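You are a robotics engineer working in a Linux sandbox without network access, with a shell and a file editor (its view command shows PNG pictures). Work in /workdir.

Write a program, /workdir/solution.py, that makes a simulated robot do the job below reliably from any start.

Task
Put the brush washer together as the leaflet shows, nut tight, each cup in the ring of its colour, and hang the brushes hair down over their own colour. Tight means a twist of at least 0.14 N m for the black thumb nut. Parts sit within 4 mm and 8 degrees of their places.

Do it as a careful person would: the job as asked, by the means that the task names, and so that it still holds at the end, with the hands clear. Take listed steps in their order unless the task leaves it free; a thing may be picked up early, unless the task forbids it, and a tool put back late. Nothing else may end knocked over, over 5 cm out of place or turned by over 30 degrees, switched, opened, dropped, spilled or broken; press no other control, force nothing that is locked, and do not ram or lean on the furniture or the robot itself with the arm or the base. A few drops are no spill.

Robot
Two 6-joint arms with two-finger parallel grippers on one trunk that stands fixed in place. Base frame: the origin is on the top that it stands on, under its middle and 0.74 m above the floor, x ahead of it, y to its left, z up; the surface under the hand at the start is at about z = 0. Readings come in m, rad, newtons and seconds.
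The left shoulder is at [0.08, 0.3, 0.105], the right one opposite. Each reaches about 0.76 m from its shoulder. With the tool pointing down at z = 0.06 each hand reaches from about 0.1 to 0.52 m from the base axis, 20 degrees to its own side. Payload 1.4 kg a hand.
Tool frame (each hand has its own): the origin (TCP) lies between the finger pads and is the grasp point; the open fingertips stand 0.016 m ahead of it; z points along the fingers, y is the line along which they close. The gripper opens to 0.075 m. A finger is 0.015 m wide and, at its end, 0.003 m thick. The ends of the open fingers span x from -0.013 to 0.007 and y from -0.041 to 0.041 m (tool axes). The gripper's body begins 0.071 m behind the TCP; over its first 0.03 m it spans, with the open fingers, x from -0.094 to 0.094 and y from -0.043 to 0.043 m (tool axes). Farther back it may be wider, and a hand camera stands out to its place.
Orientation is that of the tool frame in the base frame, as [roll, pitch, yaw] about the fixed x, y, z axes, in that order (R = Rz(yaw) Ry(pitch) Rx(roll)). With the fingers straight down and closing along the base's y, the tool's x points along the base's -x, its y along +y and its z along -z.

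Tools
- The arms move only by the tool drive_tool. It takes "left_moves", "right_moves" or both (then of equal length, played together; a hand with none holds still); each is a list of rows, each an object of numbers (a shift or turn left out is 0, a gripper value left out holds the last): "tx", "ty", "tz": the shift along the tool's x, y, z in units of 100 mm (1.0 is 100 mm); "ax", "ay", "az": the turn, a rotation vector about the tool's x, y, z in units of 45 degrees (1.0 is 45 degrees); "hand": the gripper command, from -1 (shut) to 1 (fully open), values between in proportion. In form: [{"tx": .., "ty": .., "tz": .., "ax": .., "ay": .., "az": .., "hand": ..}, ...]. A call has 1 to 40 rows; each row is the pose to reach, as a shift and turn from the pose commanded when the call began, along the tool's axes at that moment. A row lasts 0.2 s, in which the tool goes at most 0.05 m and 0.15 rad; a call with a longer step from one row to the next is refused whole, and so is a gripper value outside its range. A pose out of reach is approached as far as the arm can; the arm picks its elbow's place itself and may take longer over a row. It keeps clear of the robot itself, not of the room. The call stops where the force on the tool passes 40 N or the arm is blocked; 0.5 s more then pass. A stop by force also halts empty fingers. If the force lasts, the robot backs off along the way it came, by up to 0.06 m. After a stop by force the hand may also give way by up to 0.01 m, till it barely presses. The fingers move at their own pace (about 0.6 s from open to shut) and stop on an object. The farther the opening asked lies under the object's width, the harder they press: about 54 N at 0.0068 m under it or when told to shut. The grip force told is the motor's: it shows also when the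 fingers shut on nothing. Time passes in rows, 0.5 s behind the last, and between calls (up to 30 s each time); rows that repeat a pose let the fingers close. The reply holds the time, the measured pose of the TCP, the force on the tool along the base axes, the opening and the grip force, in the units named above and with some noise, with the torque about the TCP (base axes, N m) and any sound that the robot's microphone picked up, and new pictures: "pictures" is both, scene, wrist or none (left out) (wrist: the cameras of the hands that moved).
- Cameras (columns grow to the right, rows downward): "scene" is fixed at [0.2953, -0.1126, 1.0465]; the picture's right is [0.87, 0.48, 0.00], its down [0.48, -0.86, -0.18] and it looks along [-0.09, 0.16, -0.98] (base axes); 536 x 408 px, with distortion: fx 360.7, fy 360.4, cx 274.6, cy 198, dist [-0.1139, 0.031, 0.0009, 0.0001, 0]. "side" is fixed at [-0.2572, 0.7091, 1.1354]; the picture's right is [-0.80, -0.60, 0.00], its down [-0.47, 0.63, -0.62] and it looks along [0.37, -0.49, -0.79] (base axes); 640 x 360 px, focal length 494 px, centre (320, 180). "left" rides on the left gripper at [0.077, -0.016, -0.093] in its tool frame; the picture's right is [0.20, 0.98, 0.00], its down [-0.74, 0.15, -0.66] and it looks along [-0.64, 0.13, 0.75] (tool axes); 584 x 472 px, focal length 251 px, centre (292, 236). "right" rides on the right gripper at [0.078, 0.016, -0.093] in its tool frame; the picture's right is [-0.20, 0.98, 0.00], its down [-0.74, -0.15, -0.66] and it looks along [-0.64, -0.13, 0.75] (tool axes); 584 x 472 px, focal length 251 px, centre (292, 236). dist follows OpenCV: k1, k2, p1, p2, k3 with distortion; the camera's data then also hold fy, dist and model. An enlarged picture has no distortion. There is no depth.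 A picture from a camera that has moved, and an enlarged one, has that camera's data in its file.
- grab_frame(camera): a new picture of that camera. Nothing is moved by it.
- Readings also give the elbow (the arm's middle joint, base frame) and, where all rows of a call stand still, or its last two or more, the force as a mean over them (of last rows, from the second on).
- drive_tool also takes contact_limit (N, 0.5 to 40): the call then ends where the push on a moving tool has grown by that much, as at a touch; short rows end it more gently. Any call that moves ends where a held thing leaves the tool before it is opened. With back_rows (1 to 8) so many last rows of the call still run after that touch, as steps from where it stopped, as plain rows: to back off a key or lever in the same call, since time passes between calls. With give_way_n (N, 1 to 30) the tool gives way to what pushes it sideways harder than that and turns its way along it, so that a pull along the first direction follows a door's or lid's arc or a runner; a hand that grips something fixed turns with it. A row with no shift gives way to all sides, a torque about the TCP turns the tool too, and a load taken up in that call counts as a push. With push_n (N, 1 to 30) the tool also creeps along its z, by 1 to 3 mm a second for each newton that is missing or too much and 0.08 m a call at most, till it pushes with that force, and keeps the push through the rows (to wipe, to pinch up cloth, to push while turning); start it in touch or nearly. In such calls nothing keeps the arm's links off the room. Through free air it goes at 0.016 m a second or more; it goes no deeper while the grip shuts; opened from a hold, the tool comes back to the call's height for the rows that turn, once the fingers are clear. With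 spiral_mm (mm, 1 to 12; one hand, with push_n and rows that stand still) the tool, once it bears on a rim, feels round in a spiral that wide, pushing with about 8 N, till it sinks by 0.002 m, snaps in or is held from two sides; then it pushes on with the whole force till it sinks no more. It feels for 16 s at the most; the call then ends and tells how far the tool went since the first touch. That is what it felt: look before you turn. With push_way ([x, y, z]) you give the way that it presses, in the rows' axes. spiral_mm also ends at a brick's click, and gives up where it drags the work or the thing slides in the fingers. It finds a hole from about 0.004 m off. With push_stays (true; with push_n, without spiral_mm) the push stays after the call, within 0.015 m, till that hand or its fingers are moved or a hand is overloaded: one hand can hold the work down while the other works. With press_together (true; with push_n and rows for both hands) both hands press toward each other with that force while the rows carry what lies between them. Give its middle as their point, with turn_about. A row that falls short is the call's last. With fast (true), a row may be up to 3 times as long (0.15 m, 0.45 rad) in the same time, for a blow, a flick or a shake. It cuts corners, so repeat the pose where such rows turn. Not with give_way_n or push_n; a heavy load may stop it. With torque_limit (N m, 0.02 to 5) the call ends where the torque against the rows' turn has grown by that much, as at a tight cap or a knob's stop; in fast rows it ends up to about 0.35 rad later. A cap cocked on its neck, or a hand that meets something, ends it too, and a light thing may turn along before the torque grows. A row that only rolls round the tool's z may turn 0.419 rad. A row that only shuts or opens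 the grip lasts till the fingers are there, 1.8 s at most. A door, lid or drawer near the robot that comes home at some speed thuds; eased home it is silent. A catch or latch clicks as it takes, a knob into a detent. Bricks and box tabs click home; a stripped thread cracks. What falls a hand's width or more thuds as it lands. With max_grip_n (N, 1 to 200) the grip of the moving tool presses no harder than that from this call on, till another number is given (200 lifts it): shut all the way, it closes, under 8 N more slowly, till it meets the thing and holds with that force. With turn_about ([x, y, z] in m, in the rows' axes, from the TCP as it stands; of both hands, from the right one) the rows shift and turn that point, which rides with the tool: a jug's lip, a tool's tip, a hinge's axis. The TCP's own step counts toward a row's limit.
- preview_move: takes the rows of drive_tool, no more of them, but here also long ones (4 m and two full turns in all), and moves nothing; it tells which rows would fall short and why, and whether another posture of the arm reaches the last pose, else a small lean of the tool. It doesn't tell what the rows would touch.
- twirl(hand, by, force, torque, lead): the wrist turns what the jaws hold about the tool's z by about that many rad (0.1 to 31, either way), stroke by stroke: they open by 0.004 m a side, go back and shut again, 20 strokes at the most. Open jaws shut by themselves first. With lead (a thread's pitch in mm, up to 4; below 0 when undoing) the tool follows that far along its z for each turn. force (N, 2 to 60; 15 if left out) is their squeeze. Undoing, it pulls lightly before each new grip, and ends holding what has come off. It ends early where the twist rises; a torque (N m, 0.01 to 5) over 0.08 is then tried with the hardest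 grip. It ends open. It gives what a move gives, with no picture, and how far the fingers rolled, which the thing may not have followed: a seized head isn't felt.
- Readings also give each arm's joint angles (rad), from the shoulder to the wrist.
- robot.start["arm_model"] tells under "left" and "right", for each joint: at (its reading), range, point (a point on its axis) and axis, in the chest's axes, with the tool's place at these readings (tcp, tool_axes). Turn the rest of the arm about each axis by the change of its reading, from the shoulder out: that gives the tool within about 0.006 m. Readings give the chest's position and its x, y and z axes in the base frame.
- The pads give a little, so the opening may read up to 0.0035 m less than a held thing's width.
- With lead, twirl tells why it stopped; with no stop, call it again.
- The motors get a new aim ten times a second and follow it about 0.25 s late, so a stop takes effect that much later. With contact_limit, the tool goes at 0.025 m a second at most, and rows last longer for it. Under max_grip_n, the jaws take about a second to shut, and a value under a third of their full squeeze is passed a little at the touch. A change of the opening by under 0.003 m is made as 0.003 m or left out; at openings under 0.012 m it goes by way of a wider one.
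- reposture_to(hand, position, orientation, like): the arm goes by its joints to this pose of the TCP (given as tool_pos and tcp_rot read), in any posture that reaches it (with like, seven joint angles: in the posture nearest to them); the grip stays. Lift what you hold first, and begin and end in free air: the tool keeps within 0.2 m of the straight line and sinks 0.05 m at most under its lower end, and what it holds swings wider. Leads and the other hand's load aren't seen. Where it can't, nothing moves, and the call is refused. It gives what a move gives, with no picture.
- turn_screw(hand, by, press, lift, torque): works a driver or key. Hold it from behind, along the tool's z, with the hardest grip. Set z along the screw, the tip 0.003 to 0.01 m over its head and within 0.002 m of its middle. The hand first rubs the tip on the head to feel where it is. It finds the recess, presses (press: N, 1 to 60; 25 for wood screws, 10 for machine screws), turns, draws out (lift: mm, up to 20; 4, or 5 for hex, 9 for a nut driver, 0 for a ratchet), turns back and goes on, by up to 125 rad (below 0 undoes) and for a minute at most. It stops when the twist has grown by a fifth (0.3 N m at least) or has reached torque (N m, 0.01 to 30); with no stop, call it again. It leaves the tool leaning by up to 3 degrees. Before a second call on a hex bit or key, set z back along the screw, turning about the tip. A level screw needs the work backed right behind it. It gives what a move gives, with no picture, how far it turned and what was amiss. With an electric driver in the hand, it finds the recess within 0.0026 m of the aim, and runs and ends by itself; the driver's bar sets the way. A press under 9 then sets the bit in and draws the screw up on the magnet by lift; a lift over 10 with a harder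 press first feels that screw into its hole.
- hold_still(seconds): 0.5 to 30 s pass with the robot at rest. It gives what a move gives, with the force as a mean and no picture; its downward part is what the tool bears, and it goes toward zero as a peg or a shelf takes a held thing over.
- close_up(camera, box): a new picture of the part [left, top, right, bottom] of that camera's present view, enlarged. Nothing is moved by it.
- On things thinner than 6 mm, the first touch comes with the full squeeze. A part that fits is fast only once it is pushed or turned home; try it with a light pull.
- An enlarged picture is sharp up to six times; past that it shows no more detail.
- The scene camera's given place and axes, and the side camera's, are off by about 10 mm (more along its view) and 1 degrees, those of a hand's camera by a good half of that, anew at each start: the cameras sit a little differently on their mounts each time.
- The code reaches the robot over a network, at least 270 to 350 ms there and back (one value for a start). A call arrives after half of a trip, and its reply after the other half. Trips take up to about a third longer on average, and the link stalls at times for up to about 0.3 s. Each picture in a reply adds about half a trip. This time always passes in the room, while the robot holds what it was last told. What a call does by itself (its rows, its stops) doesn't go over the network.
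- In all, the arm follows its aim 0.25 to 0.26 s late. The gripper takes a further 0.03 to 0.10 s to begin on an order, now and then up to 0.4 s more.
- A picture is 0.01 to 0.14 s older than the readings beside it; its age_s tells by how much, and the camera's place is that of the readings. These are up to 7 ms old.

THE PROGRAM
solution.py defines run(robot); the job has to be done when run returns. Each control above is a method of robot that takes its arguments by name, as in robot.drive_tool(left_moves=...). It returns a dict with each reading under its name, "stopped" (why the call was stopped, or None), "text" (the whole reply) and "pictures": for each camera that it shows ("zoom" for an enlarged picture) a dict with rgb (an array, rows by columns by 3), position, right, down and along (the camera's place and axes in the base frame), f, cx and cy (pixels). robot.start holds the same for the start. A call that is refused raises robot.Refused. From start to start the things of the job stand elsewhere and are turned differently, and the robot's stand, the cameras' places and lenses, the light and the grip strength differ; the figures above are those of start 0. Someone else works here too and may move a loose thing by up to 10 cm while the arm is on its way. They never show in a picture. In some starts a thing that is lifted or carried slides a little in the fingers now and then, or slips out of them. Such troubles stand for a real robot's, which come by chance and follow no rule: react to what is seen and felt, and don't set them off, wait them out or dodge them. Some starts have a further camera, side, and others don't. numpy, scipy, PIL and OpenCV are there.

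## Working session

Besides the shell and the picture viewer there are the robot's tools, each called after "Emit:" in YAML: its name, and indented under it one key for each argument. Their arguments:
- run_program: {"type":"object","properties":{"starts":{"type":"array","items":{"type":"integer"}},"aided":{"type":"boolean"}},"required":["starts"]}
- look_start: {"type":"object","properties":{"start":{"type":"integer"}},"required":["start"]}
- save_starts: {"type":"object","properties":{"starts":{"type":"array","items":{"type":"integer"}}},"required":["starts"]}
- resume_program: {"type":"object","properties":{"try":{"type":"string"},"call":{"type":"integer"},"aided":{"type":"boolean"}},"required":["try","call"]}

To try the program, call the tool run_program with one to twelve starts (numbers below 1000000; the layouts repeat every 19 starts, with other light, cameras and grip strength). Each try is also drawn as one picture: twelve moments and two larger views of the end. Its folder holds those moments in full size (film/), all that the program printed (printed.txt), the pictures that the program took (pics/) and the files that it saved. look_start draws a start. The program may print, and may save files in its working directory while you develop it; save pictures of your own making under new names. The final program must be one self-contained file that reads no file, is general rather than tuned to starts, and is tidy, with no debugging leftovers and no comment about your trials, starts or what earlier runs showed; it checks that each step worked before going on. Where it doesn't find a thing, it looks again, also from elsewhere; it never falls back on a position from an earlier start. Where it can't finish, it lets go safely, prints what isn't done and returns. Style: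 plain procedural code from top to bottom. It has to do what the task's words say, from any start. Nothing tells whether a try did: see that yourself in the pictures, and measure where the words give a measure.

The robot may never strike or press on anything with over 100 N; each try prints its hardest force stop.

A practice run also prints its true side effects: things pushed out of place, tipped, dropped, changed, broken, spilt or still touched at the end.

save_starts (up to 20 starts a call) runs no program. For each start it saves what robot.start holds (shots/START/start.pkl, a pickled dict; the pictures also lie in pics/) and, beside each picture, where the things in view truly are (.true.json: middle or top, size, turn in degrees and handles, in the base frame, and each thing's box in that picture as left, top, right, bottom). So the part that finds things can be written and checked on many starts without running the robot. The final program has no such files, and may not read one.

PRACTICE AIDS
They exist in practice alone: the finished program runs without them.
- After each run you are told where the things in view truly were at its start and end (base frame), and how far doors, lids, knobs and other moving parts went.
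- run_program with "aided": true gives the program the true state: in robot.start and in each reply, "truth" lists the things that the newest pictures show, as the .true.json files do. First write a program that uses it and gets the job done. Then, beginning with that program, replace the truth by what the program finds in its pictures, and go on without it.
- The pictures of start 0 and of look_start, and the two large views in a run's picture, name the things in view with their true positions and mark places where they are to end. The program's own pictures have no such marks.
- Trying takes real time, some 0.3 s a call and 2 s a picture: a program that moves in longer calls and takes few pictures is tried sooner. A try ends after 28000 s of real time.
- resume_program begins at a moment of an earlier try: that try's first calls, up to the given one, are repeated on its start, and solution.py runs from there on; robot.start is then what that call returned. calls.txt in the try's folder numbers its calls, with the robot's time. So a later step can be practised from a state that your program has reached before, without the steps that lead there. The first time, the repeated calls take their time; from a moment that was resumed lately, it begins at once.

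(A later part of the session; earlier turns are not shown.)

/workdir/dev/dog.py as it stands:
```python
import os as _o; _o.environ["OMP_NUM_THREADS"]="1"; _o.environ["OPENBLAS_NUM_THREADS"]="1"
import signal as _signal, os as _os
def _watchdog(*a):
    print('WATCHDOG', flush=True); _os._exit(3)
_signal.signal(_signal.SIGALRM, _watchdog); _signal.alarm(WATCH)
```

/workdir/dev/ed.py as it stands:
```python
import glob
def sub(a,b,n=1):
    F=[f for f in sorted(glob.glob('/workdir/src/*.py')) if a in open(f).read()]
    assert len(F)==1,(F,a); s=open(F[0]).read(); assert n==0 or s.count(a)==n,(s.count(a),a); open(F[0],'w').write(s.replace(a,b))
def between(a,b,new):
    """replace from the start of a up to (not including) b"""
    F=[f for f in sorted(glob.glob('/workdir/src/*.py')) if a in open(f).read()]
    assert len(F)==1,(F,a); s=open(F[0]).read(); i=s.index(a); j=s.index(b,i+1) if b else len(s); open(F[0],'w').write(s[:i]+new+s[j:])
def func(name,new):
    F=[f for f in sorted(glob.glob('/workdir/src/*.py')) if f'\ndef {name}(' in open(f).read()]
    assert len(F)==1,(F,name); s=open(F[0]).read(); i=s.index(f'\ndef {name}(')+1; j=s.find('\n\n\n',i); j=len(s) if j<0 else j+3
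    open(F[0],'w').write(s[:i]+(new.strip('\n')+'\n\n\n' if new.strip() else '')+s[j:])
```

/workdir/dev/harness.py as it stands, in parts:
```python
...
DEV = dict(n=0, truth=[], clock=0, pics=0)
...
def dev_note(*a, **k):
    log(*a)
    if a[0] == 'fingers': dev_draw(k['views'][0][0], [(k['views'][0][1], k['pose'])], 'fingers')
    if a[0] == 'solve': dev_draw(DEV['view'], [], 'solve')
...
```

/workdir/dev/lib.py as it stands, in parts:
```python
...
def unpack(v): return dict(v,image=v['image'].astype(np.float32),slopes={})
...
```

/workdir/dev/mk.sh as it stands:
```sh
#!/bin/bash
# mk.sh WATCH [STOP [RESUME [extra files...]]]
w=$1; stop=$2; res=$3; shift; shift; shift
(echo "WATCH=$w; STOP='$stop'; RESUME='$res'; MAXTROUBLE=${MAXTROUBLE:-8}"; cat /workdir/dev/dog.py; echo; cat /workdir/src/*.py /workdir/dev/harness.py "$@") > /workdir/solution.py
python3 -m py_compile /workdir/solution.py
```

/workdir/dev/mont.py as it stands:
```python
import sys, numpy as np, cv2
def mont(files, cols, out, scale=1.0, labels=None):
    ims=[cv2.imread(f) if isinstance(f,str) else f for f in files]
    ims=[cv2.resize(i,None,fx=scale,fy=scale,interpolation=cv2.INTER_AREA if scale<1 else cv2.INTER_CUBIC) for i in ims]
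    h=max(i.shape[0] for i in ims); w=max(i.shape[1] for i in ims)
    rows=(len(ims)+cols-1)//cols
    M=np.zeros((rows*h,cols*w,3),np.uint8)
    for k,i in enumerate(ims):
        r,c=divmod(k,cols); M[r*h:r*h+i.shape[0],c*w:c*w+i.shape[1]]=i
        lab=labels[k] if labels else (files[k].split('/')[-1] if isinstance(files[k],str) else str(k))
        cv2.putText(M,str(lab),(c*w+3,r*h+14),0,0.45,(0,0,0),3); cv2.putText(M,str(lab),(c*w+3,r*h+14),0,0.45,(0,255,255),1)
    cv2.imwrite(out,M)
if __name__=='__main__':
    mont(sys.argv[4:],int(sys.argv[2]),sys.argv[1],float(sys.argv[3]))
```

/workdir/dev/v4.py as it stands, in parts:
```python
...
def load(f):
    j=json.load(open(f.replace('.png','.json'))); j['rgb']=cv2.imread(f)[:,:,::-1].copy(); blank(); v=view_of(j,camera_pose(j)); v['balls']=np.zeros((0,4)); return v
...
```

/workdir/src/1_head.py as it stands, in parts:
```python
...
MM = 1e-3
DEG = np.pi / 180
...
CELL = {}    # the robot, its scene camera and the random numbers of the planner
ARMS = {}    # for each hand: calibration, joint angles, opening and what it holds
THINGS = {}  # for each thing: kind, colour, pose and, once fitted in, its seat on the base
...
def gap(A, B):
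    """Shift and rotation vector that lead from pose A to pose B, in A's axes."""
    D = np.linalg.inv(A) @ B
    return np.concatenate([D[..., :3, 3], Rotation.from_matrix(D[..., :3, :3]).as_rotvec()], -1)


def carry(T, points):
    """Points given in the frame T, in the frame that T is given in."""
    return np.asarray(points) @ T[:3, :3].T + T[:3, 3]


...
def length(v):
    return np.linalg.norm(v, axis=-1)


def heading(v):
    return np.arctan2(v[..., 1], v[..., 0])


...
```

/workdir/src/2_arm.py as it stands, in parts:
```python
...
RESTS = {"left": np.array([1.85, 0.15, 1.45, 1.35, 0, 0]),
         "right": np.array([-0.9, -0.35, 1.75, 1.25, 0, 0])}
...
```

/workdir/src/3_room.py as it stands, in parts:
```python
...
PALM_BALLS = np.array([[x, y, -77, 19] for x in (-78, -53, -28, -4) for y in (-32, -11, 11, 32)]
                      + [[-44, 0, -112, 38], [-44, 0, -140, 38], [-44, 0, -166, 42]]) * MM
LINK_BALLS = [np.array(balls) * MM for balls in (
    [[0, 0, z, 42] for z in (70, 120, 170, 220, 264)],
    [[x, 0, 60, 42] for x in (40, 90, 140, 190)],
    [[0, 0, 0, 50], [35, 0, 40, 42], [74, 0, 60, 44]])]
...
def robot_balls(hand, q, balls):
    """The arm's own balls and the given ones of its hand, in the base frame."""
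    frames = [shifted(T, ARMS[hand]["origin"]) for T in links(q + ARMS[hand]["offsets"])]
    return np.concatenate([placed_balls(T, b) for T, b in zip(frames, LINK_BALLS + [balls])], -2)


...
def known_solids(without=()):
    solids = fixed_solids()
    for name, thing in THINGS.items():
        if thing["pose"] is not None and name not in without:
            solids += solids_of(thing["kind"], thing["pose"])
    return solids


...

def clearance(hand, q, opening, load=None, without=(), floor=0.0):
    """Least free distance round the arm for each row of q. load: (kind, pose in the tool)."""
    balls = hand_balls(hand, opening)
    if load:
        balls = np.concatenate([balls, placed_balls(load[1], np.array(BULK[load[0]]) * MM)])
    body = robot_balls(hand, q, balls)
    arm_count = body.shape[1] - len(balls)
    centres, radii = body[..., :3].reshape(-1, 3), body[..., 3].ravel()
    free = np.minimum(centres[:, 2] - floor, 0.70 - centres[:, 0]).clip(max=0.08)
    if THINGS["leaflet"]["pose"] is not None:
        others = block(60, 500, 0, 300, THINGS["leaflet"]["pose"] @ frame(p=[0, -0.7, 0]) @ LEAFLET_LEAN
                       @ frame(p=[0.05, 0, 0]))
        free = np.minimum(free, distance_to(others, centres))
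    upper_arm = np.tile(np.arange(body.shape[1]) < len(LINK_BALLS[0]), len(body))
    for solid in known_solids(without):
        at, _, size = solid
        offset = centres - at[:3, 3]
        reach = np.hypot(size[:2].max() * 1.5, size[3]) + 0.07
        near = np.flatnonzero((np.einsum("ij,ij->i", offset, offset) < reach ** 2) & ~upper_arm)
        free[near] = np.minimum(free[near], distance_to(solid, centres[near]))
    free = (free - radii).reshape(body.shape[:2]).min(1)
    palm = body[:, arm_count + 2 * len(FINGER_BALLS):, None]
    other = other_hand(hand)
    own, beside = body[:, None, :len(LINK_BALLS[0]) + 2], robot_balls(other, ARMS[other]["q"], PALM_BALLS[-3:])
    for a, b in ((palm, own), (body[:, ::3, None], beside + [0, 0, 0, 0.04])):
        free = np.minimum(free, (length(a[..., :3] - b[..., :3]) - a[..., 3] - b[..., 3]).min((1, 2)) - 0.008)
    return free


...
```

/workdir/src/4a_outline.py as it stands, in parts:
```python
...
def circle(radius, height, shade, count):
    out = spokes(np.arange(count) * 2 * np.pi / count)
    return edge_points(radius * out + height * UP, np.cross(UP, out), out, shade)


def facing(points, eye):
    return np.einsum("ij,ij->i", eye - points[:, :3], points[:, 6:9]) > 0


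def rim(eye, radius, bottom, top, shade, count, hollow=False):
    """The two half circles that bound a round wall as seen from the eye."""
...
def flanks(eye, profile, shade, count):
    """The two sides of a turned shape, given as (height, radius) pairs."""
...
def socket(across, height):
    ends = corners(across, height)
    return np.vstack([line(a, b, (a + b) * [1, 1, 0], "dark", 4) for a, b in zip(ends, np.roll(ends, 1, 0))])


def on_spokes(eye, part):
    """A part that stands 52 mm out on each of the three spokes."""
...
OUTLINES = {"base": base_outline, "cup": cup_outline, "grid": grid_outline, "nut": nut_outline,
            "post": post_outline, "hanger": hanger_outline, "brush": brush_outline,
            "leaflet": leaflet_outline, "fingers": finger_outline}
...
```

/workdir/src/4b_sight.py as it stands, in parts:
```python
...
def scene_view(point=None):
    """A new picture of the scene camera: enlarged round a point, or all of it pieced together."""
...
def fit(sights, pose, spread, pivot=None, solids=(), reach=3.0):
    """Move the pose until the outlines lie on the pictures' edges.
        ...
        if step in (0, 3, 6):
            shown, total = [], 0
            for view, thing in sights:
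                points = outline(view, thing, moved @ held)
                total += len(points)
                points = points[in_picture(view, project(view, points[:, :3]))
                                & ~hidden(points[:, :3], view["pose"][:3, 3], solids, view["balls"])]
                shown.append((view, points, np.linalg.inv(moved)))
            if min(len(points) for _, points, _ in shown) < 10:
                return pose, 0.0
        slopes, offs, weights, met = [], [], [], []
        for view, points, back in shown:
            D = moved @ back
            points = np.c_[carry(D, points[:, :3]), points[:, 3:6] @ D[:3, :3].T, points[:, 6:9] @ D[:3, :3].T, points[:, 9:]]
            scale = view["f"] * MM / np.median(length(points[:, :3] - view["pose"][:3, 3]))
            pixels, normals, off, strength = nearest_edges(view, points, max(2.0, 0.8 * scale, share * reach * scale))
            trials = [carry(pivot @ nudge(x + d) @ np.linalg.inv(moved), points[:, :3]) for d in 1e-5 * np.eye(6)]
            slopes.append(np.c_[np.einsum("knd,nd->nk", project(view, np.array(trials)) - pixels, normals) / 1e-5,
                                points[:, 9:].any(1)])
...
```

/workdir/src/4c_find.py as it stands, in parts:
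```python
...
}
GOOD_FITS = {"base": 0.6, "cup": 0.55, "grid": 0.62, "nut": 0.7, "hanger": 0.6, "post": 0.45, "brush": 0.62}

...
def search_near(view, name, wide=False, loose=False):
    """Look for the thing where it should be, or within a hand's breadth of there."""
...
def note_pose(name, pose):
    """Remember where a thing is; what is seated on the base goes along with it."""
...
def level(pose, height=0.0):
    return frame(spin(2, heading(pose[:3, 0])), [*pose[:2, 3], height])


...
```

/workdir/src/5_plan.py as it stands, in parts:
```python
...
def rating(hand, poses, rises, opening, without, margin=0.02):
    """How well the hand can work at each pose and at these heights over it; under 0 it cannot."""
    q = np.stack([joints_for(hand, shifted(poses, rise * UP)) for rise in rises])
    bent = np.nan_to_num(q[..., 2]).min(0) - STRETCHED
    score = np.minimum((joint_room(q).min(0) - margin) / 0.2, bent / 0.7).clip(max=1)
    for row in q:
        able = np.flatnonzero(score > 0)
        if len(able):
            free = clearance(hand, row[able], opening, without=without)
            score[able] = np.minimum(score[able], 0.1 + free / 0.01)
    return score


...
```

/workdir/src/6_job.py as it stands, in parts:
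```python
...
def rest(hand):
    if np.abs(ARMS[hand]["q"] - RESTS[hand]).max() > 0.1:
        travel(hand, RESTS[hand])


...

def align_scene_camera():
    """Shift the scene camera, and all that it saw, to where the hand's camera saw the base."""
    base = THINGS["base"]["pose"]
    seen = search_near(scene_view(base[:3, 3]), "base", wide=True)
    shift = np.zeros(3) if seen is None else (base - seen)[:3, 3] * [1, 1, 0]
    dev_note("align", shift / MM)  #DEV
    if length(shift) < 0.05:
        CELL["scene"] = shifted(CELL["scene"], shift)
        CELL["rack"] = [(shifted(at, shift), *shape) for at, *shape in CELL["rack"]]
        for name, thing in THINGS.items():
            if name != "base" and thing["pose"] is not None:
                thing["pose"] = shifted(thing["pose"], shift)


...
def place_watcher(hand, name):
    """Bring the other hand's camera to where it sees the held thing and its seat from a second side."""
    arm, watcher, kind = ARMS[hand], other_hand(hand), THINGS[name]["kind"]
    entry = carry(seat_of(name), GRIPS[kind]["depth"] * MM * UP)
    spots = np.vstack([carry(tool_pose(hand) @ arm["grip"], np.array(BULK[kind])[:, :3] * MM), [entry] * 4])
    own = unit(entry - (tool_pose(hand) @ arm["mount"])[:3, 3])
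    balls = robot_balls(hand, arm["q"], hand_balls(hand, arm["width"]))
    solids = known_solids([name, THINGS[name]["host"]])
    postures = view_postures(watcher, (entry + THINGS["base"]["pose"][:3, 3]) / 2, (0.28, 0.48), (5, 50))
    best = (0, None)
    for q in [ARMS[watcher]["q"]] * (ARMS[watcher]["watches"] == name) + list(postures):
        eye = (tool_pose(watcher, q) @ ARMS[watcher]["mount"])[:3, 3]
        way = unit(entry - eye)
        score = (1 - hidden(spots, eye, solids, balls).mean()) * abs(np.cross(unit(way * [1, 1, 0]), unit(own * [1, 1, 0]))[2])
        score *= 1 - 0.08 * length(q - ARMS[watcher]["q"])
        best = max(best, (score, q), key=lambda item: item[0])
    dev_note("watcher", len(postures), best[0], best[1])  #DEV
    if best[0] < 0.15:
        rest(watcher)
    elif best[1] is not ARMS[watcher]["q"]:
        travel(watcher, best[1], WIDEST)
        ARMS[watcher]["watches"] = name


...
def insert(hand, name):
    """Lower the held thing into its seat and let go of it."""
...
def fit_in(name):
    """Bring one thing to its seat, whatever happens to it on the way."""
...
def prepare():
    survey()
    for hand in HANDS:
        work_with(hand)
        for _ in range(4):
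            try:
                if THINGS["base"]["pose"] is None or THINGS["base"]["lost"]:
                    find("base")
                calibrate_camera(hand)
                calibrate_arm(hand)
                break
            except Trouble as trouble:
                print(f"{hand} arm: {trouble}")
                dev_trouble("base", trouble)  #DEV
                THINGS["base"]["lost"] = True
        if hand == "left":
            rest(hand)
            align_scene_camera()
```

View /workdir/view/a.png

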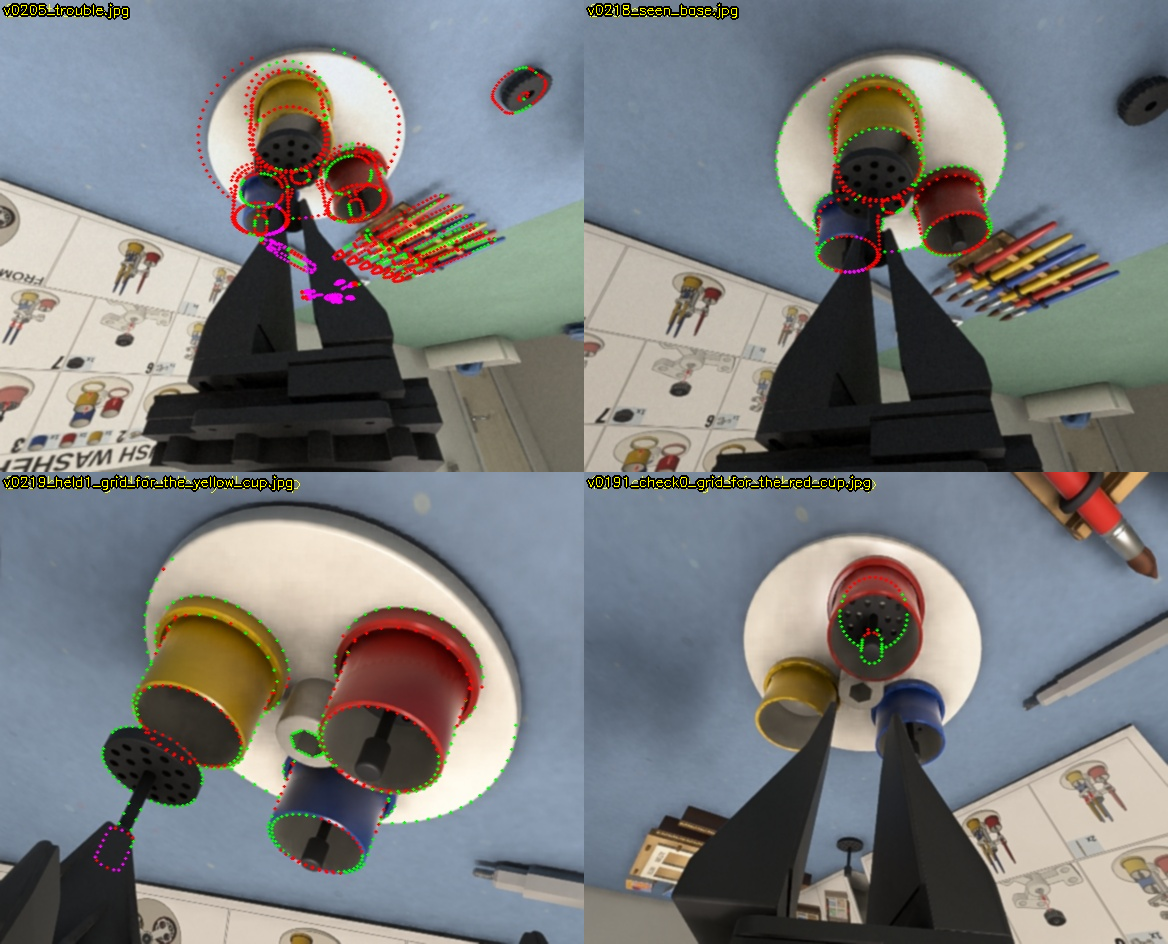

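```bash
cd /workdir; cp -r src /tmp/src_014; cat > /tmp/e.py <<'EOF'
import sys; sys.path.insert(0,'/workdir/dev')
from ed import *
func('base_outline','''
def base_outline(eye, _):
    def ring(eye, colour):
        shade = colour + " on white"
        outer = rim(eye, 32, 12, 18.5, shade, 36)
        filled = THINGS[colour + " cup"]["seated"]
        return outer if filled else np.vstack([outer, rim(eye, 28, 12, 18.5, shade, 24, hollow=True)])

    plate = circle(91.6, 12, "white", 72)
    parts = [plate[~facing(plate, eye * [0.6, 0.6, 1])], on_spokes(eye, ring)]
    return np.vstack(parts + [socket(16.4, 36)] * (not THINGS["post"]["seated"]))
''')
func('cup_outline','''
def cup_outline(eye, thing):
    colour = thing["colour"]
    points = np.vstack([rim(eye, 25, 45, 45, colour, 40, hollow=True), rim(eye, 27, 0, 44.6, colour, 40),
                        flanks(eye, [(4, 27), (43, 27)], colour, 8)])
    return points[points[:, 2] > 14] if thing["seated"] else points
''')
EOF
python3 /tmp/e.py
cat > dev/v6.py <<'EOF'
import sys; sys.path.insert(0,'/workdir/dev')
from lib import *
import re
new_cup=cup_outline
def old_cup(eye, thing):
    colour = thing["colour"]
    p=np.vstack([rim(eye, 25, 45, 45, colour + " on white", 40, hollow=True), rim(eye, 27, 0, 44.6, colour, 40), flanks(eye, [(4, 27), (43, 27)], colour, 8)])
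    return p[p[:,2]>14] if thing['seated'] else p
def any_cup(eye, thing):
    colour = thing["colour"]
    p=np.vstack([rim(eye, 25, 45, 45, "any", 40, hollow=True), rim(eye, 27, 0, 44.6, colour, 40), flanks(eye, [(4, 27), (43, 27)], colour, 8)])
    return p[p[:,2]>14] if thing['seated'] else p
for f in sorted(glob.glob('/workdir/runs/014_start[01]/s*.pkl')):
    d=pickle.load(open(f,'rb'))
    if 'pose' not in d or 'name' not in d: continue
    name=d['name']
    if not(name=='base' or name.endswith('cup') and not name.startswith('grid')): continue
    THINGS.clear(); THINGS.update(d['THINGS']); ARMS.update(d['ARMS']); CELL['rack']=d['rack']
    v=unpack(d['view']); out=[]
    for fn in (old_cup,new_cup,any_cup):
        OUTLINES['cup']=fn
        p,s=fit([(v,THINGS[name])],d['pose'],[3,3,1,.3,.3,2*(name=='base')],solids=known_solids([name]))
        out+=[round(s,2),(p-d['pose'])[:3,3]/MM]
    print(f[-24:],name,sum(t['seated'] for t in THINGS.values()),*out)
EOF
export OMP_NUM_THREADS=1; timeout 500 python3 dev/v6.py
```

```text
14_start0/s0046_seen.pkl blue cup 0 0.78 [ 0.45  0.42 -0.51] 0.81 [ 0.62  0.55 -0.66] 0.74 [ 0.64  0.64 -0.16]
4_start0/s0051_held0.pkl blue cup 0 0.78 [-0.08  0.01  0.02] 0.8 [ 0.18  0.2  -0.1 ] 0.77 [-1.   -0.12  0.98]
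14_start0/s0054_seen.pkl base 0 0.92 [-0.    0.02 -0.02] 0.92 [-0.    0.02 -0.02] 0.92 [-0.    0.02 -0.02]
4_start0/s0055_held0.pkl blue cup 0 0.45 [-0.5  -0.41 -0.02] 0.44 [-0.21 -0.01  0.23] 0.55 [-0.71 -0.01  1.04]
4_start0/s0055_held1.pkl blue cup 0 0.48 [ 2.1  -2.54  0.55] 0.49 [ 2.09 -2.52  0.54] 0.61 [ 2.02 -2.4   0.62]
14_start0/s0063_seen.pkl base 0 0.9 [-0.01 -0.01  0.01] 0.9 [-0.01 -0.01  0.01] 0.9 [-0.01 -0.01  0.01]
4_start0/s0064_held0.pkl blue cup 0 0.39 [ 1.88  2.23 -0.21] 0.46 [ 1.1   1.98 -0.41] 0.62 [1.23 1.72 0.19]
4_start0/s0064_held1.pkl blue cup 0 0.48 [ 1.94 -2.43  0.45] 0.51 [ 1.99 -2.53  0.41] 0.57 [ 1.81 -2.16  0.59]
14_start0/s0068_seen.pkl base 0 0.92 [ 0.01  0.02 -0.03] 0.92 [ 0.01  0.02 -0.03] 0.92 [ 0.01  0.02 -0.03]
_start0/s0069_check0.pkl blue cup 0 0.77 [ 0.02  0.05 -0.08] 0.78 [ 0.22  0.15 -0.14] 0.69 [-0.03 -0.11  1.3 ]
_start0/s0069_check1.pkl blue cup 0 0.64 [-0.23  0.39  0.14] 0.74 [-0.01  0.17  0.05] 0.85 [0.25 0.01 0.84]
14_start0/s0073_seen.pkl red cup 1 0.8 [ 0.34 -0.03 -0.31] 0.85 [ 0.5  -0.05 -0.48] 0.86 [ 0.6  -0.04 -0.54]
4_start0/s0078_held0.pkl red cup 1 0.71 [-0.11  0.01  0.04] 0.81 [ 0.28 -0.02 -0.08] 0.75 [0.45 0.06 0.36]
14_start0/s0081_seen.pkl base 1 0.79 [-0.    0.02  0.01] 0.84 [ 0.01  0.03 -0.03] 0.85 [0.   0.01 0.01]
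4_start0/s0082_held0.pkl red cup 1 0.38 [ 0.39  0.8  -0.12] 0.51 [ 0.08 -0.93 -0.88] 0.57 [-0.65 -1.55  0.17]
4_start0/s0082_held1.pkl red cup 1 0.54 [ 0.69 -1.33 -0.35] 0.51 [ 0.75 -1.37 -0.4 ] 0.69 [ 1.38 -2.83 -0.85]
14_start0/s0086_seen.pkl base 1 0.77 [ 0.01  0.02 -0.01] 0.84 [ 0.02  0.03 -0.04] 0.84 [-0.    0.01  0.  ]
4_start0/s0087_held0.pkl red cup 1 0.44 [0.35 0.18 0.21] 0.54 [ 1.21  1.64 -1.57] 0.61 [-0.31 -0.83  0.08]
4_start0/s0087_held1.pkl red cup 1 0.59 [ 1.61 -3.39 -0.66] 0.57 [ 1.56 -3.17 -0.59] 0.75 [ 1.92 -3.76 -0.83]
14_start0/s0095_seen.pkl base 1 0.76 [ 0.01  0.02 -0.02] 0.83 [ 0.02  0.05 -0.06] 0.85 [ 0.01  0.02 -0.01]
4_start0/s0096_held0.pkl red cup 1 0.38 [ 0.42  0.72 -0.43] 0.6 [ 1.28  1.81 -1.6 ] 0.58 [-0.5  -1.33  0.18]
4_start0/s0096_held1.pkl red cup 1 0.54 [ 1.03 -2.43 -0.49] 0.57 [ 1.11 -2.49 -0.53] 0.7 [ 1.46 -3.02 -0.78]
14_start0/s0100_seen.pkl base 1 0.82 [ 0.03  0.06 -0.09] 0.83 [ 0.05  0.09 -0.14] 0.83 [ 0.05  0.06 -0.09]
_start0/s0101_check0.pkl red cup 1 0.78 [-0.03  0.07 -0.01] 0.82 [ 0.04  0.2  -0.17] 0.74 [-0.16 -0.16  1.08]
_start0/s0101_check1.pkl red cup 1 0.81 [ 0.6  -1.04 -0.26] 0.84 [ 0.61 -0.99 -0.32] 0.88 [ 0.31 -0.4   0.25]
14_start0/s0105_seen.pkl yellow cup 2 0.76 [-0.03  0.21 -0.15] 0.8 [-0.    0.32 -0.26] 0.81 [ 0.07  0.59 -0.47]
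4_start0/s0110_held0.pkl yellow cup 2 0.9 [-0.1  -0.31  0.18] 0.91 [-0.07 -0.08  0.05] 0.91 [0.01 0.36 0.29]
14_start0/s0113_seen.pkl base 2 0.75 [-0.03 -0.01 -0.  ] 0.8 [ 0.03  0.08 -0.13] 0.78 [-0.   -0.03 -0.05]
4_start0/s0114_held0.pkl yellow cup 2 0.59 [-0.2  -0.15  0.14] 0.6 [ 0.42  0.48 -0.3 ] 0.62 [-0.03  0.46  0.83]
4_start0/s0114_held1.pkl yellow cup 2 0.74 [ 0.9  -1.81 -0.29] 0.6 [ 0.98 -1.95 -0.45] 0.59 [ 0.68 -1.04 -0.07]
14_start0/s0120_seen.pkl base 2 0.73 [0.01 0.02 0.04] 0.75 [ 0.03  0.07 -0.02] 0.7 [ 0.01 -0.04  0.13]
4_start0/s0121_held0.pkl yellow cup 2 0.73 [ 1.23  1.36 -0.96] 0.68 [-0.49 -0.62  0.25] 0.65 [-0.41 -0.31  0.2 ]
4_start0/s0121_held1.pkl yellow cup 2 0.69 [ 0.98 -3.57 -0.49] 0.62 [ 0.32 -1.66  0.3 ] 0.7 [ 0.72 -2.68 -0.23]
14_start0/s0126_seen.pkl base 2 0.74 [-0.03 -0.05  0.04] 0.77 [ 0.19  0.25 -0.42] 0.73 [-0.   -0.09 -0.04]
_start0/s0127_check0.pkl yellow cup 2 0.62 [ 0.31  0.33 -0.6 ] 0.72 [ 0.62  0.6  -0.95] 0.68 [ 0.63  0.58 -0.3 ]
_start0/s0127_check1.pkl yellow cup 2 0.71 [ 0.98 -1.93 -0.38] 0.65 [ 1.02 -0.98 -1.2 ] 0.86 [ 0.45 -0.14 -0.2 ]
14_start0/s0139_seen.pkl base 3 0.77 [ 0.03 -0.05  0.06] 0.82 [-0.01  0.14 -0.17] 0.8 [ 0.09 -0.14  0.18]
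14_start0/s0146_seen.pkl base 3 0.71 [ 0.06 -0.19  0.15] 0.83 [-0.02  0.16 -0.21] 0.75 [ 0.08 -0.3   0.27]
14_start0/s0153_seen.pkl base 3 0.75 [-0.02  0.05 -0.07] 0.85 [-0.02  0.24 -0.25] 0.78 [ 0.09 -0.2   0.36]
14_start0/s0178_seen.pkl base 4 0.69 [-0.15 -0.04  0.13] 0.83 [ 0.01 -0.24 -0.51] 0.86 [-0.14  0.16  0.06]
14_start0/s0183_seen.pkl base 4 0.74 [-0.11 -0.12 -0.04] 0.81 [-0.02 -0.19 -0.44] 0.85 [-0.09  0.15 -0.05]
14_start0/s0190_seen.pkl base 4 0.82 [ 0.01 -0.04  0.04] 0.9 [ 0.12 -0.19 -0.35] 0.9 [-0.    0.13  0.2 ]
14_start0/s0218_seen.pkl base 5 0.66 [-0.21  0.1  -0.08] 0.79 [ 0.07  0.53 -0.93] 0.84 [-0.31 -0.19  0.18]
14_start1/s0046_seen.pkl blue cup 0 0.84 [ 0.02 -0.39 -0.29] 0.84 [ 0.02 -0.36 -0.3 ] 0.83 [ 0.06 -0.4  -0.36]
4_start1/s0051_held0.pkl blue cup 0 0.83 [-0.1   0.09  0.04] 0.83 [ 0.08 -0.17 -0.02] 0.83 [ 0.15 -0.08  0.34]
14_start1/s0054_seen.pkl base 0 0.91 [-0.05  0.03 -0.03] 0.91 [-0.05  0.03 -0.03] 0.91 [-0.05  0.03 -0.03]
4_start1/s0055_held0.pkl blue cup 0 0.44 [ 1.73  2.81 -0.98] 0.53 [-1.04 -0.16 -0.23] 0.63 [-2.49 -1.69  1.4 ]
4_start1/s0055_held1.pkl blue cup 0 0.65 [ 1.19 -1.96 -0.03] 0.68 [ 1.01 -1.7  -0.15] 0.7 [ 1.48 -2.45 -0.04]
14_start1/s0063_seen.pkl base 0 0.9 [-0.01 -0.01  0.01] 0.9 [-0.01 -0.01  0.01] 0.9 [-0.01 -0.01  0.01]
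4_start1/s0064_held0.pkl blue cup 0 0.52 [ 1.99  3.15 -1.32] 0.51 [-0.77  0.03 -0.06] 0.64 [1.01 2.32 0.27]
4_start1/s0064_held1.pkl blue cup 0 0.64 [ 1.63 -2.57  0.04] 0.73 [ 1.53 -2.53 -0.05] 0.7 [ 1.64 -2.64 -0.08]
14_start1/s0068_seen.pkl base 0 0.92 [ 0.    0.02 -0.03] 0.92 [ 0.    0.02 -0.03] 0.92 [ 0.    0.02 -0.03]
_start1/s0069_check0.pkl blue cup 0 0.74 [ 0.16  0.24 -0.4 ] 0.75 [ 0.39  0.5  -0.59] 0.71 [0.39 0.46 0.19]
_start1/s0069_check1.pkl blue cup 0 0.58 [0.14 0.17 0.35] 0.65 [0.37 0.06 0.19] 0.9 [0.35 0.01 0.17]
14_start1/s0073_seen.pkl red cup 1 0.81 [ 0.36 -0.02 -0.35] 0.85 [ 0.49  0.   -0.49] 0.86 [ 0.56  0.02 -0.53]
4_start1/s0078_held0.pkl red cup 1 0.78 [-0.42 -0.01  0.12] 0.76 [-0.18  0.01  0.07] 0.73 [-0.36  0.1   0.52]
4_start1/s0080_held0.pkl red cup 1 0.55 [ 0.34  0.31 -0.27] 0.62 [ 0.26  0.18 -0.06] 0.79 [0.01 0.08 0.12]
14_start1/s0080_seen.pkl base 1 0.74 [-0.04 -0.07  0.14] 0.79 [ 0.14  0.01 -0.21] 0.79 [-0.05 -0.02  0.24]
4_start1/s0088_held0.pkl red cup 1 0.47 [-0.63 -0.49  0.52] 0.43 [-0.06  0.06 -0.16] 0.6 [-0.18 -0.19 -0.25]
14_start1/s0088_seen.pkl base 1 0.72 [ 0.02  0.05 -0.01] 0.76 [ 0.08 -0.09 -0.09] 0.77 [-0.03  0.03  0.22]
_start1/s0092_check0.pkl red cup 1 0.77 [-0.01 -0.01  0.02] 0.81 [ 0.11  0.28 -0.28] 0.71 [-0.05 -0.03  0.96]
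14_start1/s0092_seen.pkl base 1 0.81 [ 0.01  0.02 -0.05] 0.8 [ 0.04  0.05 -0.17] 0.78 [ 0.02 -0.    0.14]
14_start1/s0095_seen.pkl yellow cup 2 0.91 [-0.79  0.21  1.19] 0.94 [-0.62  0.18  0.92] 0.97 [-0.36  0.1   0.38]
4_start1/s0100_held0.pkl yellow cup 2 0.96 [-0.06  0.03  0.05] 0.98 [ 0.03  0.   -0.01] 1.0 [ 0.15 -0.03 -0.11]
14_start1/s0103_seen.pkl base 2 0.74 [-0.06  0.07 -0.19] 0.78 [ 0.01  0.1  -0.34] 0.75 [-0.03  0.    0.17]
4_start1/s0104_held0.pkl yellow cup 2 0.74 [-0.01  0.01  0.05] 0.74 [ 0.33  0.09 -0.16] 0.77 [ 0.62  0.06 -0.07]
4_start1/s0104_held1.pkl yellow cup 2 0.62 [ 1.33 -3.3   0.36] 0.57 [ 1.21 -3.12 -0.07] 0.53 [ 0.85 -2.29  0.1 ]
14_start1/s0108_seen.pkl base 2 0.7 [0.02 0.04 0.07] 0.74 [ 0.06  0.14 -0.4 ] 0.72 [-0.11 -0.01  0.22]
4_start1/s0109_held0.pkl yellow cup 2 0.65 [-0.04  0.02  0.08] 0.66 [ 0.27  0.1  -0.13] 0.66 [ 0.96  0.22 -0.48]
4_start1/s0109_held1.pkl yellow cup 2 0.59 [ 1.13 -2.9   0.05] 0.54 [ 1.   -2.56 -0.49] 0.64 [ 0.77 -2.37 -0.26]
14_start1/s0113_seen.pkl base 2 0.8 [-0.    0.06 -0.06] 0.8 [ 0.08  0.15 -0.3 ] 0.81 [-0.12 -0.09  0.6 ]
_start1/s0114_check0.pkl yellow cup 2 0.67 [0.08 0.04 0.03] 0.72 [ 0.21  0.09 -0.12] 0.74 [ 0.3   0.19 -0.44]
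_start1/s0114_check1.pkl yellow cup 2 0.72 [ 0.08 -0.3  -0.01] 0.69 [ 0.51 -1.14 -0.59] 0.85 [ 0.41 -0.98  0.31]
14_start1/s0126_seen.pkl base 3 0.84 [-0.05 -0.06  0.02] 0.87 [-0.04 -0.01 -0.06] 0.85 [-0.02  0.03 -0.13]
14_start1/s0131_seen.pkl base 3 0.78 [-0.08 -0.15  0.15] 0.84 [ 0.01 -0.05 -0.18] 0.77 [-0.11 -0.13  0.23]
14_start1/s0138_seen.pkl base 3 0.82 [ 0.02 -0.06 -0.02] 0.89 [ 0.07  0.01 -0.29] 0.85 [ 0.05  0.04 -0.16]
14_start1/s0150_seen.pkl base 4 0.7 [-0.2  -0.08  0.34] 0.77 [-0.06 -0.1   0.21] 0.78 [-0.02 -0.06  0.36]
14_start1/s0163_seen.pkl base 4 0.7 [-0.22  0.11  0.05] 0.78 [-0.05  0.05 -0.05] 0.81 [-0.01  0.1   0.06]
14_start1/s0176_seen.pkl base 4 0.72 [-0.25  0.13  0.06] 0.81 [-0.08  0.04 -0.05] 0.8 [0.08 0.11 0.05]
14_start1/s0191_seen.pkl base 4 0.75 [-0.19  0.08  0.06] 0.81 [-0.03  0.05 -0.  ] 0.83 [0.01 0.09 0.16]
14_start1/s0200_seen.pkl base 4 0.66 [-0.05  0.03 -0.02] 0.77 [-0.1  -0.1   0.15] 0.82 [-0.03 -0.14  0.44]
14_start1/s0214_seen.pkl base 4 0.74 [-0.3  0.   0.2] 0.82 [-0.14 -0.07  0.12] 0.82 [-0.08 -0.05  0.22]
14_start1/s0226_seen.pkl base 4 0.71 [-0.23  0.09  0.03] 0.8 [-0.05  0.04 -0.07] 0.8 [0.04 0.06 0.07]
```

```bash
cd /workdir; cat > /tmp/e.py <<'EOF'
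import sys; sys.path.insert(0,'/workdir/dev')
from ed import *
sub('GOOD_FITS = {"base": 0.6,','GOOD_FITS = {"base": 0.5,')
func('align_scene_camera','''
def tie_frames(hand):
    """Make the scene camera agree with the left arm on where the base is, and the right arm with both."""
    rest(hand)
    base = THINGS["base"]["pose"]
    seen = search_near(scene_view(base[:3, 3]), "base", wide=True)
    if seen is None or length((base - seen)[:2, 3]) > 0.05 or abs(gap(seen, base)[5]) > 8 * DEG:
        return
    dev_note("align", gap(seen, base) / ([MM] * 3 + [DEG] * 3))  #DEV
    if hand == "left":
        change = level(base) @ np.linalg.inv(level(seen))
        CELL["scene"] = change @ CELL["scene"]
        CELL["rack"] = [(change @ at, *shape) for at, *shape in CELL["rack"]]
        for name, thing in THINGS.items():
            if name != "base" and thing["pose"] is not None:
                thing["pose"] = change @ thing["pose"]
    else:
        arm, change = ARMS[hand], level(seen) @ np.linalg.inv(level(base))
        arm["origin"] = carry(change, arm["origin"])
        arm["offsets"][0] += heading(change[:3, 0])
        note_pose("base", change @ base)
''')
sub('''        if hand == "left":
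            rest(hand)
            align_scene_camera()
''','''        tie_frames(hand)
''')
sub('def clearance(hand, q, opening, load=None, without=(), floor=0.0):\n    """Least free distance round the arm for each row of q. load: (kind, pose in the tool)."""',
    'def clearance(hand, q, opening, load=None, without=(), floor=0.0, alone=False):\n    """Least free distance round the arm for each row of q.\n\n    load: kind and pose in the tool of what it carries. alone: the other arm will be at rest.\n    """')
sub('''    own, beside = body[:, None, :len(LINK_BALLS[0]) + 2], robot_balls(other, ARMS[other]["q"], PALM_BALLS[-3:])
''','''    own = body[:, None, :len(LINK_BALLS[0]) + 2]
    beside = robot_balls(other, RESTS[other] if alone else ARMS[other]["q"], PALM_BALLS[-3:])
''')
sub('free = clearance(hand, row[able], opening, without=without)','free = clearance(hand, row[able], opening, without=without, alone=True)')
sub('(0.28, 0.48), (5, 50))','(0.26, 0.55), (0, 70))')
sub('''            if min(len(points) for _, points, _ in shown) < 10:
                return pose, 0.0
''','''            shown = [item for item in shown if len(item[1]) >= 10]
            if not shown:
                return pose, 0.0
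''')
EOF
python3 /tmp/e.py
cat > /tmp/skip.py <<'EOF'
def assemble():
    order = [name for name, thing in THINGS.items() if thing["host"] and thing["kind"] not in ("cup", "grid")]
    for name in order:
        if not THINGS[name]["seated"] and not fit_in(name):
            break
EOF
MAXTROUBLE=4 dev/mk.sh 1500 "" "" /tmp/skip.py
```

```text
(no output)
```

Emit:
run_program:
  starts: [0,1,3,6]
  aided: true

```text
start 0: the program ran to its end; ended at 117 s after 49 calls; force stops 0; side effects: none; picture: runs/015_start0/film.png
truly, at the start (base frame, m): brush washer base middle [0.306, 0.1, 0.018], turned -93.0 degrees; blue rinsing cup middle [0.41, -0.17, 0.023], turned 78.0 degrees; rinsing grid middle [0.192, -0.039, 0.027], turned -84.0 degrees; blue ringed brush middle [0.305, 0.317, 0.022], turned -83.0 degrees; blue ringed brush middle [0.293, 0.409, 0.022], turned -83.0 degrees; red rinsing cup middle [0.474, -0.075, 0.023], turned -148.0 degrees; rinsing grid middle [0.289, -0.131, 0.027], turned 5.0 degrees; red ringed brush middle [0.312, 0.255, 0.022], turned -83.0 degrees; red ringed brush middle [0.297, 0.378, 0.022], turned -83.0 degrees; yellow rinsing cup middle [0.153, -0.136, 0.023], turned 59.0 degrees; rinsing grid middle [0.487, -0.177, 0.027], turned 164.0 degrees; yellow ringed brush middle [0.308, 0.286, 0.022], turned -83.0 degrees; yellow ringed brush middle [0.301, 0.348, 0.022], turned -83.0 degrees; hexagonal post middle [0.447, 0.224, 0.008], turned 84.0 degrees; three-armed hanger middle [0.501, 0.397, 0.01], turned -130.0 degrees; black thumb nut middle [0.144, 0.182, 0.008], turned -5.0 degrees
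truly, at the end (base frame, m): brush washer base middle [0.306, 0.1, 0.018], turned -93.0 degrees; blue rinsing cup middle [0.41, -0.17, 0.023], turned 78.0 degrees; rinsing grid middle [0.192, -0.039, 0.027], turned -84.0 degrees; blue ringed brush middle [0.305, 0.317, 0.022], turned -83.0 degrees; blue ringed brush middle [0.293, 0.409, 0.022], turned -83.0 degrees; red rinsing cup middle [0.474, -0.075, 0.023], turned -148.0 degrees; rinsing grid middle [0.289, -0.131, 0.027], turned 5.0 degrees; red ringed brush middle [0.312, 0.255, 0.022], turned -83.0 degrees; red ringed brush middle [0.297, 0.378, 0.022], turned -83.0 degrees; yellow rinsing cup middle [0.153, -0.136, 0.023], turned 59.0 degrees; rinsing grid middle [0.487, -0.177, 0.027], turned 164.0 degrees; yellow ringed brush middle [0.308, 0.286, 0.022], turned -83.0 degrees; yellow ringed brush middle [0.301, 0.348, 0.022], turned -83.0 degrees; hexagonal post middle [0.447, 0.224, 0.008], turned 84.0 degrees; three-armed hanger middle [0.501, 0.397, 0.01], turned -130.0 degrees; black thumb nut middle [0.144, 0.182, 0.008], turned -5.0 degrees
post: the post has been moved
post: no hand can take the post
post: no hand can take the post
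post: no hand can take the post
post: no hand can take the post
END too many troubles

start 1: the program ran to its end; ended at 342 s after 135 calls; force stops 0; side effects: bw nut is still touched; picture: runs/015_start1/film.png
truly, at the start (base frame, m): brush washer base middle [0.29, 0.099, 0.018], turned -94.0 degrees; blue rinsing cup middle [0.316, -0.062, 0.023], turned -96.0 degrees; rinsing grid middle [0.104, -0.088, 0.027], turned -24.0 degrees; blue ringed brush middle [0.309, 0.304, 0.022], turned -99.0 degrees; blue ringed brush middle [0.323, 0.396, 0.022], turned -99.0 degrees; red rinsing cup middle [0.393, -0.068, 0.023], turned -90.0 degrees; rinsing grid middle [0.232, -0.087, 0.027], turned 57.0 degrees; red ringed brush middle [0.299, 0.243, 0.022], turned -99.0 degrees; red ringed brush middle [0.318, 0.366, 0.022], turned -99.0 degrees; yellow rinsing cup middle [0.102, 0.072, 0.023], turned -96.0 degrees; rinsing grid middle [0.4, -0.187, 0.027], turned -147.0 degrees; yellow ringed brush middle [0.304, 0.274, 0.022], turned -99.0 degrees; yellow ringed brush middle [0.313, 0.335, 0.022], turned -99.0 degrees; hexagonal post middle [0.427, 0.115, 0.008], turned 91.0 degrees; three-armed hanger middle [0.503, 0.334, 0.01], turned 95.0 degrees; black thumb nut middle [0.444, 0.009, 0.008], turned -129.0 degrees
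truly, at the end (base frame, m): brush washer base middle [0.29, 0.099, 0.018], turned -94.0 degrees; blue rinsing cup middle [0.316, -0.062, 0.023], turned -96.0 degrees; rinsing grid middle [0.104, -0.088, 0.027], turned -24.0 degrees; blue ringed brush middle [0.309, 0.304, 0.022], turned -99.0 degrees; blue ringed brush middle [0.323, 0.396, 0.022], turned -99.0 degrees; red rinsing cup middle [0.393, -0.068, 0.023], turned -90.0 degrees; rinsing grid middle [0.232, -0.087, 0.027], turned 57.0 degrees; red ringed brush middle [0.299, 0.243, 0.022], turned -99.0 degrees; red ringed brush middle [0.318, 0.366, 0.022], turned -99.0 degrees; yellow rinsing cup middle [0.102, 0.072, 0.023], turned -96.0 degrees; rinsing grid middle [0.4, -0.187, 0.027], turned -147.0 degrees; yellow ringed brush middle [0.304, 0.274, 0.022], turned -99.0 degrees; yellow ringed brush middle [0.313, 0.335, 0.022], turned -99.0 degrees; hexagonal post middle [0.29, 0.099, 0.075], turned 26.0 degrees; three-armed hanger middle [0.288, 0.103, 0.116], turned 28.0 degrees; black thumb nut middle [0.289, 0.096, 0.148], turned 49.0 degrees
post: the post is not where it was
post: the post is not where it was
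post: the post is not where it was
END nut

start 3: the program ran to its end; ended at 389 s after 167 calls; force stops 0; side effects: none; picture: runs/015_start3/film.png
truly, at the start (base frame, m): brush washer base middle [0.325, 0.2, 0.018], turned -90.0 degrees; blue rinsing cup middle [0.335, 0.007, 0.023], turned -45.0 degrees; rinsing grid middle [0.196, -0.101, 0.027], turned 55.0 degrees; blue ringed brush middle [0.292, 0.417, 0.022], turned -104.0 degrees; blue ringed brush middle [0.314, 0.507, 0.022], turned -104.0 degrees; red rinsing cup middle [0.082, 0.076, 0.023], turned -160.0 degrees; rinsing grid middle [0.34, -0.088, 0.027], turned -90.0 degrees; red ringed brush middle [0.277, 0.357, 0.022], turned -104.0 degrees; red ringed brush middle [0.307, 0.477, 0.022], turned -104.0 degrees; yellow rinsing cup middle [0.171, 0.151, 0.023], turned -113.0 degrees; rinsing grid middle [0.429, 0.031, 0.027], turned 51.0 degrees; yellow ringed brush middle [0.285, 0.387, 0.022], turned -104.0 degrees; yellow ringed brush middle [0.3, 0.447, 0.022], turned -104.0 degrees; hexagonal post middle [0.453, 0.267, 0.008], turned 87.0 degrees; three-armed hanger middle [0.535, 0.46, 0.01], turned 9.0 degrees; black thumb nut middle [0.447, -0.098, 0.008], turned -37.0 degrees
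truly, at the end (base frame, m): brush washer base middle [0.325, 0.2, 0.018], turned -90.0 degrees; blue rinsing cup middle [0.335, 0.007, 0.023], turned -45.0 degrees; rinsing grid middle [0.196, -0.101, 0.027], turned 55.0 degrees; blue ringed brush middle [0.292, 0.417, 0.022], turned -104.0 degrees; blue ringed brush middle [0.314, 0.507, 0.022], turned -104.0 degrees; red rinsing cup middle [0.082, 0.076, 0.023], turned -160.0 degrees; rinsing grid middle [0.34, -0.088, 0.027], turned -90.0 degrees; red ringed brush middle [0.277, 0.357, 0.022], turned -104.0 degrees; red ringed brush middle [0.307, 0.477, 0.022], turned -104.0 degrees; yellow rinsing cup middle [0.171, 0.151, 0.023], turned -113.0 degrees; rinsing grid middle [0.429, 0.031, 0.027], turned 51.0 degrees; yellow ringed brush middle [0.285, 0.387, 0.022], turned -104.0 degrees; yellow ringed brush middle [0.3, 0.447, 0.022], turned -104.0 degrees; hexagonal post middle [0.325, 0.2, 0.075], turned -90.0 degrees; three-armed hanger middle [0.323, 0.204, 0.116], turned 31.0 degrees; black thumb nut middle [0.268, -0.083, 0.008], turned 114.0 degrees
nut: the nut is not where it was
nut: the nut is not where it was
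nut: the fingers met something on their way down to the nut
nut: the fingers met something on their way down to the nut
nut: the fingers met something on their way down to the nut
END too many troubles

start 6: the program ran to its end; ended at 150 s after 59 calls; force stops 0; side effects: none; picture: runs/015_start6/film.png
truly, at the start (base frame, m): brush washer base middle [0.337, 0.105, 0.018], turned -85.0 degrees; blue rinsing cup middle [0.322, -0.047, 0.023], turned -116.0 degrees; rinsing grid middle [0.105, 0.032, 0.027], turned -34.0 degrees; blue ringed brush middle [0.298, 0.318, 0.022], turned -94.0 degrees; blue ringed brush middle [0.304, 0.411, 0.022], turned -94.0 degrees; red rinsing cup middle [0.458, -0.11, 0.023], turned 139.0 degrees; rinsing grid middle [0.304, -0.16, 0.027], turned 120.0 degrees; red ringed brush middle [0.294, 0.256, 0.022], turned -94.0 degrees; red ringed brush middle [0.302, 0.38, 0.022], turned -94.0 degrees; yellow rinsing cup middle [0.189, 0.075, 0.023], turned 82.0 degrees; rinsing grid middle [0.184, -0.063, 0.027], turned -26.0 degrees; yellow ringed brush middle [0.296, 0.287, 0.022], turned -94.0 degrees; yellow ringed brush middle [0.3, 0.349, 0.022], turned -94.0 degrees; hexagonal post middle [0.469, 0.121, 0.008], turned 92.0 degrees; three-armed hanger middle [0.571, 0.338, 0.01], turned -51.0 degrees; black thumb nut middle [0.392, -0.037, 0.008], turned 67.0 degrees
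truly, at the end (base frame, m): brush washer base middle [0.337, 0.105, 0.018], turned -85.0 degrees; blue rinsing cup middle [0.322, -0.047, 0.023], turned -116.0 degrees; rinsing grid middle [0.105, 0.032, 0.027], turned -34.0 degrees; blue ringed brush middle [0.298, 0.318, 0.022], turned -94.0 degrees; blue ringed brush middle [0.304, 0.411, 0.022], turned -94.0 degrees; red rinsing cup middle [0.458, -0.11, 0.023], turned 139.0 degrees; rinsing grid middle [0.304, -0.16, 0.027], turned 120.0 degrees; red ringed brush middle [0.294, 0.256, 0.022], turned -94.0 degrees; red ringed brush middle [0.302, 0.38, 0.022], turned -94.0 degrees; yellow rinsing cup middle [0.189, 0.075, 0.023], turned 82.0 degrees; rinsing grid middle [0.184, -0.063, 0.027], turned -26.0 degrees; yellow ringed brush middle [0.296, 0.287, 0.022], turned -94.0 degrees; yellow ringed brush middle [0.3, 0.349, 0.022], turned -94.0 degrees; hexagonal post middle [0.442, 0.291, 0.008], turned 93.0 degrees; three-armed hanger middle [0.571, 0.338, 0.01], turned -51.0 degrees; black thumb nut middle [0.392, -0.037, 0.008], turned 67.0 degrees
post: no hand can take the post
post: no hand can take the post
post: no hand can take the post
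post: no hand can take the post
post: no hand can take the post
END too many troubles
```

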